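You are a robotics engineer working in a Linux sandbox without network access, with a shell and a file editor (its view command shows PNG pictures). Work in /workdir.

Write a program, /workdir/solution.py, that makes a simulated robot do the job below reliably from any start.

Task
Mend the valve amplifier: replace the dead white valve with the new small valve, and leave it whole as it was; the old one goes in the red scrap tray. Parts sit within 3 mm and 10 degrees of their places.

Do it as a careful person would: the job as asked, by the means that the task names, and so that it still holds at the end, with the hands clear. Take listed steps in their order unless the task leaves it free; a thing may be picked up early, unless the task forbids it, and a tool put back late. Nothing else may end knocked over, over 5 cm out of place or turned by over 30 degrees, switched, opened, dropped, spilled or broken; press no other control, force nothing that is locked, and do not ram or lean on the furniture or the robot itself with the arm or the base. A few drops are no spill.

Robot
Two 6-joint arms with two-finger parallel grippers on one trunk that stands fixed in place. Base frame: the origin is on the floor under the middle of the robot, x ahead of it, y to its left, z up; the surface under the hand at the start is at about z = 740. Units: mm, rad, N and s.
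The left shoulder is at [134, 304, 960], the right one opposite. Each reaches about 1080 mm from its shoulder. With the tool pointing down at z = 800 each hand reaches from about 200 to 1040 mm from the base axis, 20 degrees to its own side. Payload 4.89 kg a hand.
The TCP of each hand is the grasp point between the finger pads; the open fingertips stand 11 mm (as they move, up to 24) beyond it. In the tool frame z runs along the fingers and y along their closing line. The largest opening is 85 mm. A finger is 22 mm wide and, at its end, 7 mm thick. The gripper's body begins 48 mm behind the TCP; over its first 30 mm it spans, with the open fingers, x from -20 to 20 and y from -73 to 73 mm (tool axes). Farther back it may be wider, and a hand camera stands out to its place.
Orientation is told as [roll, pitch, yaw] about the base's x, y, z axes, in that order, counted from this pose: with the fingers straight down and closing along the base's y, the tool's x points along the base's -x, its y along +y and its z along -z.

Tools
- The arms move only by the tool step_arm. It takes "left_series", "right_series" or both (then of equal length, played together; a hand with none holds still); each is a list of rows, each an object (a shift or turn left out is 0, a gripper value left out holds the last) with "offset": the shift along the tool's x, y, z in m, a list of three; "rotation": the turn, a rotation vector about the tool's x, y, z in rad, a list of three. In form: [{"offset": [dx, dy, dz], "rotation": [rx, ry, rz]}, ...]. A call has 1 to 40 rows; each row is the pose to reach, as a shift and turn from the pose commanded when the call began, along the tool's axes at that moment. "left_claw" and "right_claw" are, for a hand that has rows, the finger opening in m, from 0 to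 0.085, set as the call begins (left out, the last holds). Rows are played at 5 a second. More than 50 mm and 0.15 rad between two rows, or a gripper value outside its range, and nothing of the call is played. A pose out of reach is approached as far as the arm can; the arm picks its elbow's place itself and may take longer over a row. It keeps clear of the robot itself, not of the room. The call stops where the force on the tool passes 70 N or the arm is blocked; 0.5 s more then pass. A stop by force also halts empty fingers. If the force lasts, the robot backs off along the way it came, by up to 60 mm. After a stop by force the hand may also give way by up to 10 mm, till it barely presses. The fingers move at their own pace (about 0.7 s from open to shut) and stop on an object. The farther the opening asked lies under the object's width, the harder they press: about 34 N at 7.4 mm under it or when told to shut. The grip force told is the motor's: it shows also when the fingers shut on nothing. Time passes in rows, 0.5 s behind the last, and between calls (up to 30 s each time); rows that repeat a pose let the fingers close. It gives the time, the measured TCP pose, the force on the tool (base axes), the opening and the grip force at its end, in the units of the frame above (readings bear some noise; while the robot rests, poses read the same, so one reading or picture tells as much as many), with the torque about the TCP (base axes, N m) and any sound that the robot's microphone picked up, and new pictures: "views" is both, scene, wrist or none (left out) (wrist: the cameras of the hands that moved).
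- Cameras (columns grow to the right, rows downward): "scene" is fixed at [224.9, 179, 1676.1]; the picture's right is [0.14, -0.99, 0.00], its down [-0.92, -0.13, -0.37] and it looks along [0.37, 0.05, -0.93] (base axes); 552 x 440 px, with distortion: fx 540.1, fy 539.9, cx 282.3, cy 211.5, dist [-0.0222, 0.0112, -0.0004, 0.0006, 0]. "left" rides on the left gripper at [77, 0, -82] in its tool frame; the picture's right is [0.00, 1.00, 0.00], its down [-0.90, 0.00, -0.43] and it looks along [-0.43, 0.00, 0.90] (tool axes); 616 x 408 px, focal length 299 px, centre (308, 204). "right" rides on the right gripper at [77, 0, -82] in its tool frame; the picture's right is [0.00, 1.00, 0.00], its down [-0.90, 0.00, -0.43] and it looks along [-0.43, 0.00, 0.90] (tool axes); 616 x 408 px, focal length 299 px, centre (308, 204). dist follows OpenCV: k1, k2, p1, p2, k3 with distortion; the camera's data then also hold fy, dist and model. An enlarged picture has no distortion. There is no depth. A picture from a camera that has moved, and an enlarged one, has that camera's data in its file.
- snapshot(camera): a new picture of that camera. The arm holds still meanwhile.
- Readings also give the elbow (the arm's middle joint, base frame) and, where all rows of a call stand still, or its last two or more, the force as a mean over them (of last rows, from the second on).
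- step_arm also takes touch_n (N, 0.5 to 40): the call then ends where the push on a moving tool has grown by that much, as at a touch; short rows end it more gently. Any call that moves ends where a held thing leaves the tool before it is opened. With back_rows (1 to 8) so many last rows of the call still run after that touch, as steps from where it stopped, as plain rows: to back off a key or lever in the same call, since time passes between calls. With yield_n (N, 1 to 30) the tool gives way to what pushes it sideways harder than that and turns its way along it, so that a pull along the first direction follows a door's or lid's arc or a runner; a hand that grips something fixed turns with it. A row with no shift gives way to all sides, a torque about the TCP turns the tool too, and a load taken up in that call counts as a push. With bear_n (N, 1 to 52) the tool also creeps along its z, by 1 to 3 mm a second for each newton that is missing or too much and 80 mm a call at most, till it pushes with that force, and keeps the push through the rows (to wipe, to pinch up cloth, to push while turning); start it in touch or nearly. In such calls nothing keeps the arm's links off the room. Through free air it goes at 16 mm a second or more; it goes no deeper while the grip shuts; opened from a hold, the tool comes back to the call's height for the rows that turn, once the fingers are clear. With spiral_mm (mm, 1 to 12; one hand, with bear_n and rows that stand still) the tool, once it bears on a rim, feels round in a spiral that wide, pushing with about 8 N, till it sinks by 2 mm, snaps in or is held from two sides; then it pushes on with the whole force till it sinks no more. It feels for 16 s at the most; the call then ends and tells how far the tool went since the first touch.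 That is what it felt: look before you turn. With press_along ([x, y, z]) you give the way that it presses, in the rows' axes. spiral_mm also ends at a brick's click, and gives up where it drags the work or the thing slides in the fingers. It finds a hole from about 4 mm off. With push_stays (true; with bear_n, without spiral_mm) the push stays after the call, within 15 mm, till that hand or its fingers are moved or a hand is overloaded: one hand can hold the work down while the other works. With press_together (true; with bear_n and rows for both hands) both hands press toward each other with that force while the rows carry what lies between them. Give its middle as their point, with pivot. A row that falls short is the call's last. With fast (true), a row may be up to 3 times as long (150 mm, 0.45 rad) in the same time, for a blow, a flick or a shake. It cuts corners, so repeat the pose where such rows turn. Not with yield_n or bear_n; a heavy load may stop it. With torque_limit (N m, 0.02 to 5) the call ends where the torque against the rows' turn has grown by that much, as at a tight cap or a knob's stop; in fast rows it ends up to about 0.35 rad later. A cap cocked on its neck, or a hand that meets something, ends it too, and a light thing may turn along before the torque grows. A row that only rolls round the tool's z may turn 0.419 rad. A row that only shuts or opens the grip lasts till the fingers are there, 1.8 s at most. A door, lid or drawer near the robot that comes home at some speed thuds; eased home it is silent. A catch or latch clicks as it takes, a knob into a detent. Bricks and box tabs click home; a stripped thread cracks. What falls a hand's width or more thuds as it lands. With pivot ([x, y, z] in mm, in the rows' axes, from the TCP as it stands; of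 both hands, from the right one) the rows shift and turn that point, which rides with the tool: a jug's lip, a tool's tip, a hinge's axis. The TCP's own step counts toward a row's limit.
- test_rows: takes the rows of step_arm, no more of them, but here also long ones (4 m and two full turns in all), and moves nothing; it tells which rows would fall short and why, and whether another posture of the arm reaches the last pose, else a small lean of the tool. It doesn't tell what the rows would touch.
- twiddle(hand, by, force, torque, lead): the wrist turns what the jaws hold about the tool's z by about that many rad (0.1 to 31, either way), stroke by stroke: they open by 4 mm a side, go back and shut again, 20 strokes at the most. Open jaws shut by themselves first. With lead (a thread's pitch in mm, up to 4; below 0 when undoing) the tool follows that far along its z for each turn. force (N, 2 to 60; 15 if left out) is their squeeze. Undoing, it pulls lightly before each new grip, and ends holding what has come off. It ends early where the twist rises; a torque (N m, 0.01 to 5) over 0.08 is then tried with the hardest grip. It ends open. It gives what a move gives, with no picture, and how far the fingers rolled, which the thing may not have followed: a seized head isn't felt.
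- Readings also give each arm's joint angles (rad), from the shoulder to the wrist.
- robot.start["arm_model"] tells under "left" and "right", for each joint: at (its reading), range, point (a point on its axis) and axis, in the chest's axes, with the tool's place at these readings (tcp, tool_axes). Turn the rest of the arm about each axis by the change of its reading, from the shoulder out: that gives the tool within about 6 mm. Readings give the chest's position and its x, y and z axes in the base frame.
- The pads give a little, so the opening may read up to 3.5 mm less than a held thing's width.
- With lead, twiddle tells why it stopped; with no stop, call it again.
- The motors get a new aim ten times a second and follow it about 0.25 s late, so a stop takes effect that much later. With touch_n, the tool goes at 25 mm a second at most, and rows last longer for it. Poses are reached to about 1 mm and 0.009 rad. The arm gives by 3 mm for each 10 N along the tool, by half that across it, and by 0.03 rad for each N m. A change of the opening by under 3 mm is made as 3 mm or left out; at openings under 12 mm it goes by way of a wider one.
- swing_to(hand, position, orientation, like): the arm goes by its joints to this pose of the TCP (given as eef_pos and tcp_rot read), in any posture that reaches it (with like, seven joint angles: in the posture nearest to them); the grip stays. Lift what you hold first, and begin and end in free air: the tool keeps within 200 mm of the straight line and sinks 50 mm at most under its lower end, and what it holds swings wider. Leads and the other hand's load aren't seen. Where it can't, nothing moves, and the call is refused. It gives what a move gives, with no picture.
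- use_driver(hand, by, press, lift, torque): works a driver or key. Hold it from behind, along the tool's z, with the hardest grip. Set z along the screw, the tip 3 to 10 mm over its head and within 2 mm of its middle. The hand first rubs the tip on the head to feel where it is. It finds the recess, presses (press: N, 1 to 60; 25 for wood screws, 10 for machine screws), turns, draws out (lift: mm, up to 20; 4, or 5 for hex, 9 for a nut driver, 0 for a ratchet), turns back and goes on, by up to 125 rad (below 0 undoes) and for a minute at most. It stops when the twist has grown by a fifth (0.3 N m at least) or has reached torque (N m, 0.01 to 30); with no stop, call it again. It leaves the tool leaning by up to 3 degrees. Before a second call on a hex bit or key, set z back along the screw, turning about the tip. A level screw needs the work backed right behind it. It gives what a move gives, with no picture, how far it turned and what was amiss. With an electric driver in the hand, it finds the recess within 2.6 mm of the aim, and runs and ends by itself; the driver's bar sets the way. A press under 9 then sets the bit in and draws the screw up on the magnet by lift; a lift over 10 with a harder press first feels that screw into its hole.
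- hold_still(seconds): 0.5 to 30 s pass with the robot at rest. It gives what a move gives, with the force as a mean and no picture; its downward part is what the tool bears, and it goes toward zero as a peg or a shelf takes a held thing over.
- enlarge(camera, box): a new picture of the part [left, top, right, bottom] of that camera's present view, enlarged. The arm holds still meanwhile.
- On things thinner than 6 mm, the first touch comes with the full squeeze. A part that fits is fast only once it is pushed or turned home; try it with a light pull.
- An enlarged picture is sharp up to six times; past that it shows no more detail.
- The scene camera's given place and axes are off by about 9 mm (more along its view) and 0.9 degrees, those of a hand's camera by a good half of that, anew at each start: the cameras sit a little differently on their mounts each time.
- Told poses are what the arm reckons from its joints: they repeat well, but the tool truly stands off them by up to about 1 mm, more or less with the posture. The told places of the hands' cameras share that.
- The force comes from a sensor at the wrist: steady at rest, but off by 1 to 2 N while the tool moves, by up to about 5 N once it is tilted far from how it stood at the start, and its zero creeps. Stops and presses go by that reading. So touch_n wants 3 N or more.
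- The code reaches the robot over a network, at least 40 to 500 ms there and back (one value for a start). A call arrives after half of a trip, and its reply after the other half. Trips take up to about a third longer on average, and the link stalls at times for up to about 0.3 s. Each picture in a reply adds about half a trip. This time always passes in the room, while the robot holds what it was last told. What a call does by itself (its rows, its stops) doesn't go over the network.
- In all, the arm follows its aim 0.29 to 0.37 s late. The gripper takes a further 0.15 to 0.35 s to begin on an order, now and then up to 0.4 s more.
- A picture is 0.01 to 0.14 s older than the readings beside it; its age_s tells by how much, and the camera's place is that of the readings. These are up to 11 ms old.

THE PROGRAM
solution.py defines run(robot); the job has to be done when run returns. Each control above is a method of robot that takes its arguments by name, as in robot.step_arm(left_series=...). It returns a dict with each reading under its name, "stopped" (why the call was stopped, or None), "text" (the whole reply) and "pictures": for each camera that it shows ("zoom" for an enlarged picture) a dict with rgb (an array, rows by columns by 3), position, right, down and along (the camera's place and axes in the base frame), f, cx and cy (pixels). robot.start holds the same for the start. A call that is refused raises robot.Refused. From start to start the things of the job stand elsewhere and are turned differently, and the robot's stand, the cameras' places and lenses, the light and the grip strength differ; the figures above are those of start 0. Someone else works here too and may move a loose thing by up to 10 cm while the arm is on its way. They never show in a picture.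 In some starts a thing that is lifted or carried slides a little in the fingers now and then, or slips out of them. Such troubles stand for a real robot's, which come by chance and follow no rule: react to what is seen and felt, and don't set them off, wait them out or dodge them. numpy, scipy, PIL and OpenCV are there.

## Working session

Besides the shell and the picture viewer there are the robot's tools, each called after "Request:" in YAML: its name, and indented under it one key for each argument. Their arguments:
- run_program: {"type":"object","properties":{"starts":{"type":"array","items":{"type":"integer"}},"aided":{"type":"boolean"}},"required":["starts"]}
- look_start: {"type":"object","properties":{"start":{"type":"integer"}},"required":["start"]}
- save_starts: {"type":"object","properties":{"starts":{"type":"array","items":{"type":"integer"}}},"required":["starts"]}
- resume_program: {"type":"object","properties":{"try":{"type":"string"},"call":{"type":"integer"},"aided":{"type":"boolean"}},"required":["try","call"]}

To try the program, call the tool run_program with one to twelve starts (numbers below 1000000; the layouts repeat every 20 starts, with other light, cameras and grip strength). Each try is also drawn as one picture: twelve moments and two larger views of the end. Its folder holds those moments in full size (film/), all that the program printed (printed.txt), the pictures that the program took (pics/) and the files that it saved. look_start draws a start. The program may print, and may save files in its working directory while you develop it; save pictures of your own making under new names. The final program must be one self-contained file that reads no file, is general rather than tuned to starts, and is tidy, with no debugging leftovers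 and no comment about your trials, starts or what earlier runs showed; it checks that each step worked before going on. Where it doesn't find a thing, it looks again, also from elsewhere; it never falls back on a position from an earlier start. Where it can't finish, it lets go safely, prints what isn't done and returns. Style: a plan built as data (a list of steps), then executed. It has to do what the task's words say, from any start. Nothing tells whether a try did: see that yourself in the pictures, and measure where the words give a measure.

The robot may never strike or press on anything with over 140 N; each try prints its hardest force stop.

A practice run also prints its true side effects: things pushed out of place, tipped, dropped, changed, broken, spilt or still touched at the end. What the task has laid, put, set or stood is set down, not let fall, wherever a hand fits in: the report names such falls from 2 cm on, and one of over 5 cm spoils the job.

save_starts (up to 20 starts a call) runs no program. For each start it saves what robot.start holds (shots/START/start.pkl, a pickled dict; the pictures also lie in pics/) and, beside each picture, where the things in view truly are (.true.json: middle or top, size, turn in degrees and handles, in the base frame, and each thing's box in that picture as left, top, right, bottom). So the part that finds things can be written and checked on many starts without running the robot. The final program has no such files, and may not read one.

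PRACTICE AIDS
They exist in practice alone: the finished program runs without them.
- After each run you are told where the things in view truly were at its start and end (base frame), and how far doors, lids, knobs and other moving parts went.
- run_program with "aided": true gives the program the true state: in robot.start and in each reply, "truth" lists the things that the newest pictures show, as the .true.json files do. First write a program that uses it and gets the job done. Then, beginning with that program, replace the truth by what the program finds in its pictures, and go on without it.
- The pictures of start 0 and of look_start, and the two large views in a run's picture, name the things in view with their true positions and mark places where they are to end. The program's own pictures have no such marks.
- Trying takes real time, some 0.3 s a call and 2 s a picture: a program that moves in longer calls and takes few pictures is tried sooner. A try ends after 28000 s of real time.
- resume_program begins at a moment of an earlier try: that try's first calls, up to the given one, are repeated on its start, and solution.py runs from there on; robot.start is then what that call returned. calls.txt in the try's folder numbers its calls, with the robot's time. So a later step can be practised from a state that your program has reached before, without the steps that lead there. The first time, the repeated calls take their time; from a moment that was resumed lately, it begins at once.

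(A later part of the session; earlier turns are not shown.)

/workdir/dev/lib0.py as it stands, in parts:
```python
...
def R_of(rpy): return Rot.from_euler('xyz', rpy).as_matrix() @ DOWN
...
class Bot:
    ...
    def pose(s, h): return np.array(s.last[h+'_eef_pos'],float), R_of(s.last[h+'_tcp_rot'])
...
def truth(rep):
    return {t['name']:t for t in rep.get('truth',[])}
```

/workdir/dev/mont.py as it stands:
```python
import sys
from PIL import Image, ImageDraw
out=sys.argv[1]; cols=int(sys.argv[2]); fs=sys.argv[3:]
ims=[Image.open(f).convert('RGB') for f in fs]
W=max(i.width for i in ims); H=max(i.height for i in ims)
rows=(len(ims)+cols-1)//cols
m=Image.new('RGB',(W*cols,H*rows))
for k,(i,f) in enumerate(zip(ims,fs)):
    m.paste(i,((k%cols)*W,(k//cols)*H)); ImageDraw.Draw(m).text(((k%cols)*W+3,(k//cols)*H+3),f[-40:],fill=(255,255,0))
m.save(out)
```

Request:
run_program:
  starts: [0]
  aided: true

```text
start 0: the program ran to its end; ended at 32 s after 18 calls; force stops 0; side effects: new valve is still touched; picture: runs/006_start0/film.png
truly, at the start (base frame, mm): big power valve middle [575.0, 332.0, 848.0], turned -90.0 degrees; big power valve middle [575.0, 392.0, 848.0], turned -90.0 degrees; new small valve middle [561.0, 504.0, 756.0], turned -46.0 degrees; blue shielding can middle [575.0, 215.0, 841.0], turned -90.0 degrees; dead white valve middle [575.0, 215.0, 839.0], turned -90.0 degrees; scrap tray top [541.0, 18.0, 744.0], turned -101.0 degrees; red scrap tray middle [541.0, 18.0, 756.0], turned -101.0 degrees; yellow jack plug middle [588.0, -93.0, 747.0], turned 179.0 degrees; red jack plug middle [544.0, -111.0, 747.0], turned 179.0 degrees; green jack plug middle [632.0, -109.0, 747.0], turned 179.0 degrees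; purple jack plug middle [676.0, -99.0, 747.0], turned 179.0 degrees; valve amplifier chassis middle [606.0, 270.0, 803.0], turned -90.0 degrees; valve block middle [705.0, 522.0, 751.0], turned -90.0 degrees
truly, at the end (base frame, mm): big power valve middle [575.0, 332.0, 848.0], turned -90.0 degrees; big power valve middle [575.0, 392.0, 848.0], turned -90.0 degrees; new small valve middle [406.0, 194.0, 838.0], turned -7.0 degrees; blue shielding can middle [575.0, 215.0, 841.0], turned -90.0 degrees; dead white valve middle [575.0, 215.0, 839.0], turned -90.0 degrees; scrap tray top [541.0, 18.0, 744.0], turned -101.0 degrees; red scrap tray middle [541.0, 18.0, 756.0], turned -101.0 degrees; valve amplifier chassis middle [606.0, 270.0, 803.0], turned -90.0 degrees; red jack plug middle [544.0, -111.0, 747.0], turned 179.0 degrees; yellow jack plug middle [588.0, -93.0, 747.0], turned 179.0 degrees; green jack plug middle [632.0, -109.0, 747.0], turned 179.0 degrees; purple jack plug middle [676.0, -99.0, 747.0], turned 179.0 degrees; valve block middle [705.0, 522.0, 751.0], turned -90.0 degrees
{}
left t 9.0 [575.2, 517.4, 765.4] [-0.002, 0.0, -2.374] F [-0.2, 0.0, 1.3] T [-0.02, -0.02, 0.03] open 31.7 33.8 stop None {}
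left t 10.4 [573.9, 517.1, 864.9] [-0.002, 0.0, -2.374] F [0.3, -0.2, 0.1] T [0.03, 0.07, -0.03] open 31.7 33.8 stop None {}
left t 14.2 [404.9, 215.2, 830.6] [0.009, -0.786, -1.581] F [2.5, -2.8, -2.4] T [0.07, 0.28, -0.32] open 31.7 33.5 stop None {}
{'name': 'new small valve', 'centre': [405.0, 193.0, 838.0], 'size': [32.0, 32.0, 86.0], 'yaw': 74.0, 'tilt': 47, 'foot_top_z': [795.0, 882.0]}
right t 18.9 [404.7, 119.3, 912.8] [0.002, -0.785, 1.571] F [1.0, -0.6, -2.6] T [0.37, 0.08, 0.11] open 50.4 0.1 stop None {}
every row is in reach
right t 22.0 [405.7, 176.0, 856.6] [0.002, -0.787, 1.569] F [0.3, -0.7, -2.5] T [0.35, 0.0, 0.06] open 50.0 0.1 stop None {}
    []
right t 24.3 [405.3, 175.9, 856.6] [0.005, -0.787, 1.569] F [-1.7, -0.7, -2.2] T [0.34, 0.1, 0.12] open 28.4 33.6 stop None {}
    []
left t 24.3 [406.0, 215.4, 830.3] [0.007, -0.784, -1.578] F [5.4, -2.2, -2.5] T [0.06, 0.34, -0.3] open 31.7 32.8 stop None {}
left t 26.5 [405.5, 215.2, 830.0] [0.009, -0.789, -1.578] F [2.6, -2.7, -1.6] T [0.08, 0.28, -0.34] open 60.5 0.0 stop None {}
right t 26.5 [405.7, 176.0, 856.5] [0.002, -0.785, 1.569] F [0.5, -0.4, -2.8] T [0.36, 0.03, 0.03] open 28.4 33.8 stop None {}
left t 27.7 [404.4, 250.1, 865.5] [0.011, -0.789, -1.578] F [2.7, -3.5, -1.7] T [0.17, 0.29, -0.35] open 60.5 0.1 stop None {}
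{'name': 'new small valve', 'centre': [406.0, 193.0, 838.0], 'size': [32.0, 32.0, 86.0], 'yaw': 74.0, 'tilt': 47, 'foot_top_z': [795.0, 881.0]}
hl1 (408, 616, 3) {'position': array([404.8, 362.1, 869.4]), 'right': array([ 1.    , -0.0023,  0.0057]), 'down': array([-0.0062, -0.3322,  0.9431]), 'along': array([-3.000e-04, -9.433e-01, -3.322e-01]), 'f': 1018.0, 'cx': 308.0, 'cy': 156.4, 'age_s': 0.031}
hr1 (408, 616, 3) {'position': array([405.5,  63.8, 858.9]), 'right': array([-1.0e+00,  4.0e-04,  1.9e-03]), 'down': array([0.0019, 0.3324, 0.9432]), 'along': array([-3.000e-04,  9.432e-01, -3.324e-01]), 'f': 1018.0, 'cx': 308.0, 'cy': 102.0, 'age_s': 0.03}
right t 31.9 [405.7, 176.7, 855.6] [0.782, -0.054, 0.049] F [0.6, -0.5, -3.2] T [0.42, 0.08, 0.06] open 28.4 34.5 stop None {}
    []
hl2 (408, 616, 3) {'position': array([404.9, 362. , 869.4]), 'right': array([ 1.    , -0.0026,  0.0057]), 'down': array([-0.0062, -0.3322,  0.9433]), 'along': array([-6.000e-04, -9.433e-01, -3.322e-01]), 'f': 1018.0, 'cx': 308.0, 'cy': 156.4, 'age_s': 0.02}
```

```bash
cd /workdir/runs/006_start0 && grep -v '^h[lr]' printed.txt | cut -c1-400; ls pics | grep png | tr '\n' ' '
```

```text
left t 4.8 [575.1, 516.7, 884.9] [-0.002, 0.0, -2.374] F [-0.4, -0.2, 0.8] T [0.04, -0.05, 0.01] open 50.4 0.1 stop None {}
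left t 6.8 [575.1, 517.4, 765.3] [-0.002, 0.0, -2.374] F [-0.4, 0.0, 0.7] T [0.01, -0.05, 0.02] open 50.4 0.0 stop None {}
left t 9.0 [575.2, 517.4, 765.4] [-0.002, 0.0, -2.374] F [-0.2, 0.0, 1.3] T [-0.02, -0.02, 0.03] open 31.7 33.8 stop None {}
left t 10.4 [573.9, 517.1, 864.9] [-0.002, 0.0, -2.374] F [0.3, -0.2, 0.1] T [0.03, 0.07, -0.03] open 31.7 33.8 stop None {}
left t 14.2 [404.9, 215.2, 830.6] [0.009, -0.786, -1.581] F [2.5, -2.8, -2.4] T [0.07, 0.28, -0.32] open 31.7 33.5 stop None {}
{'name': 'new small valve', 'centre': [405.0, 193.0, 838.0], 'size': [32.0, 32.0, 86.0], 'yaw': 74.0, 'tilt': 47, 'foot_top_z': [795.0, 882.0]}
right t 18.9 [404.7, 119.3, 912.8] [0.002, -0.785, 1.571] F [1.0, -0.6, -2.6] T [0.37, 0.08, 0.11] open 50.4 0.1 stop None {}
every row is in reach
right t 22.0 [405.7, 176.0, 856.6] [0.002, -0.787, 1.569] F [0.3, -0.7, -2.5] T [0.35, 0.0, 0.06] open 50.0 0.1 stop None {}
    []
right t 24.3 [405.3, 175.9, 856.6] [0.005, -0.787, 1.569] F [-1.7, -0.7, -2.2] T [0.34, 0.1, 0.12] open 28.4 33.6 stop None {}
    []
left t 24.3 [406.0, 215.4, 830.3] [0.007, -0.784, -1.578] F [5.4, -2.2, -2.5] T [0.06, 0.34, -0.3] open 31.7 32.8 stop None {}
left t 26.5 [405.5, 215.2, 830.0] [0.009, -0.789, -1.578] F [2.6, -2.7, -1.6] T [0.08, 0.28, -0.34] open 60.5 0.0 stop None {}
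right t 26.5 [405.7, 176.0, 856.5] [0.002, -0.785, 1.569] F [0.5, -0.4, -2.8] T [0.36, 0.03, 0.03] open 28.4 33.8 stop None {}
left t 27.7 [404.4, 250.1, 865.5] [0.011, -0.789, -1.578] F [2.7, -3.5, -1.7] T [0.17, 0.29, -0.35] open 60.5 0.1 stop None {}
{'name': 'new small valve', 'centre': [406.0, 193.0, 838.0], 'size': [32.0, 32.0, 86.0], 'yaw': 74.0, 'tilt': 47, 'foot_top_z': [795.0, 881.0]}
right t 31.9 [405.7, 176.7, 855.6] [0.782, -0.054, 0.049] F [0.6, -0.5, -3.2] T [0.42, 0.08, 0.06] open 28.4 34.5 stop None {}
    []
000_left.png 000_right.png 000_scene.png 001_left.png 002_left.png 004_left.png 005_left.png 006_left.png 006_scene.png 007_right.png 007_scene.png 009_right.png 009_scene.png 010_right.png 010_scene.png 012_left.png 012_scene.png 013_left.png 014_zoom.png 015_right.png 016_zoom.png 017_right.png 017_scene.png 018_left.png 019_zoom.png 
```

```bash
cd /workdir/runs/006_start0 && python3 ../../dev/mont.py ../../pics/m.png 3 pics/005_left.png pics/006_left.png pics/007_right.png pics/010_scene.png pics/012_left.png pics/010_right.png hl1.png hr1.png hl2.png
```

```text
(no output)
```

View /workdir/pics/m.png

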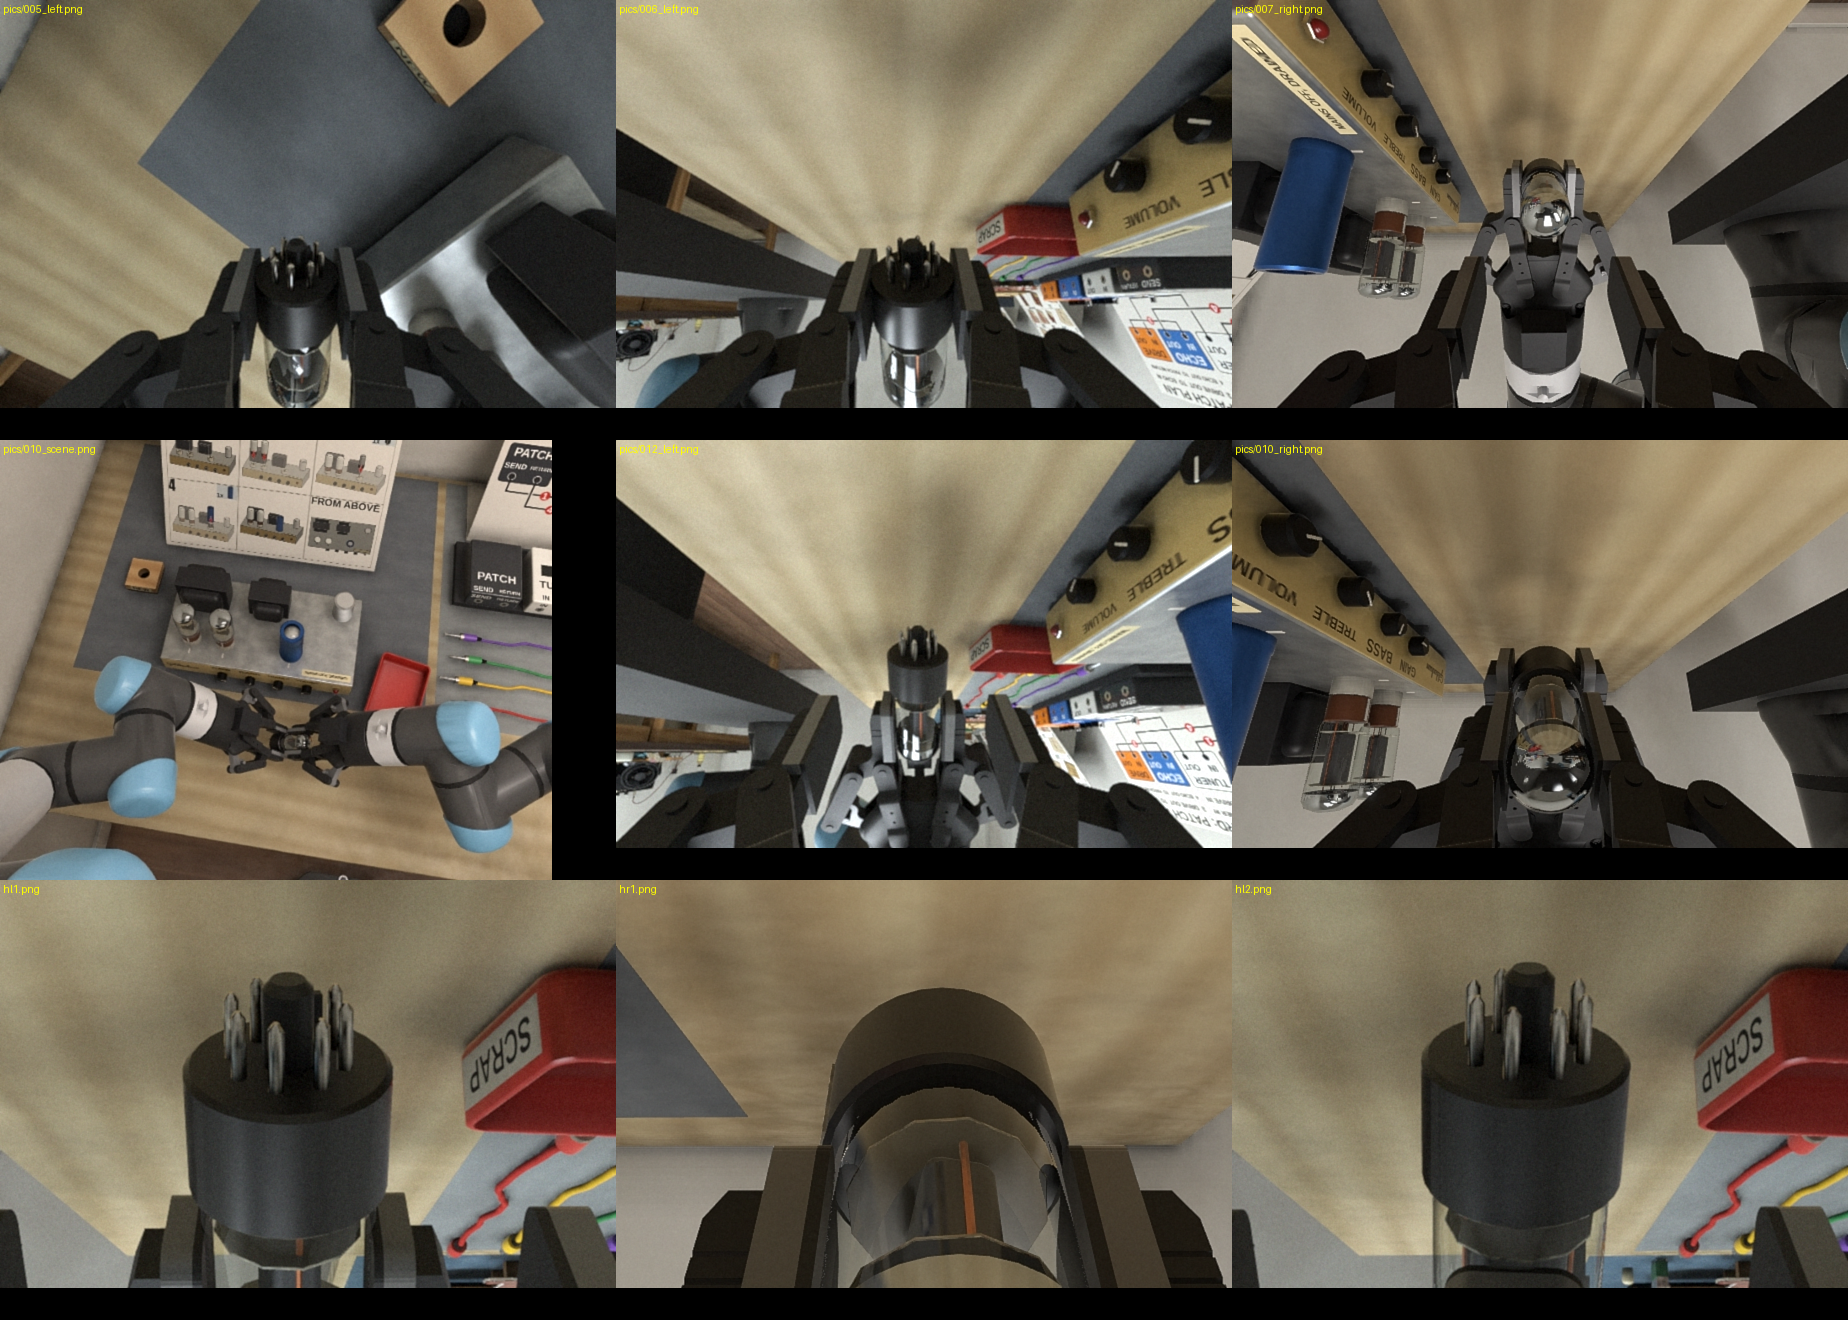

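```bash
cd /workdir && cat dev/lib0.py dev/kin.py - > solution.py <<'EOF'
def run(robot):
    b=Bot(robot); b.say=lambda h:None
    T=truth(robot.start); h='right'; D=R_of([0,0,0])
    can=np.array(T['blue shielding can']['centre']); can[2]=0
    def go(name,p,**k):
        b.go(h,p,D,views='wrist',**k); t=truth(b.last).get(name); l=b.last
        print(name[:5],l['t'],np.round(b.pose(h)[0]-can).tolist(),None if t is None else (np.round(np.array(t['centre'])-b.pose(h)[0]).tolist(),t['yaw'],t['tilt']),l[h+'_opening'],l[h+'_grip_force'],l.get('heard',''),(l['stopped'] or '')[:110])
        return t
    def carry(name,z,w):
        t=go(name,can+[0,0,980],claw=70)
        b.go(h,can+[0,0,z],D,mm=25,hold=1); b.go(h,None,None,claw=0,hold=2)
        for p in [[0,0,z+20],[0,0,z+110],[-150,0,z+110],[-170,w,z-35]]:
            go(name,can+p,mm=25)
            if b.last[h+'_opening']<10: return
        go(name,can+[-170,w,z-62],touch_n=4)
    carry('blue shielding can',865,0)
    go('blue shielding can',None,claw=70,hold=2); go('blue shielding can',b.pose(h)[0]+[0,0,150])
    carry('dead white valve',862,-100)
    for p in [[-170,-100,850],[-100,-100,950],[-100,0,950],[0,0,950],[0,0,890]]:
        go('dead white valve',can+p)
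    s=robot.snapshot(camera='scene')
EOF
```

```text
(no output)
```

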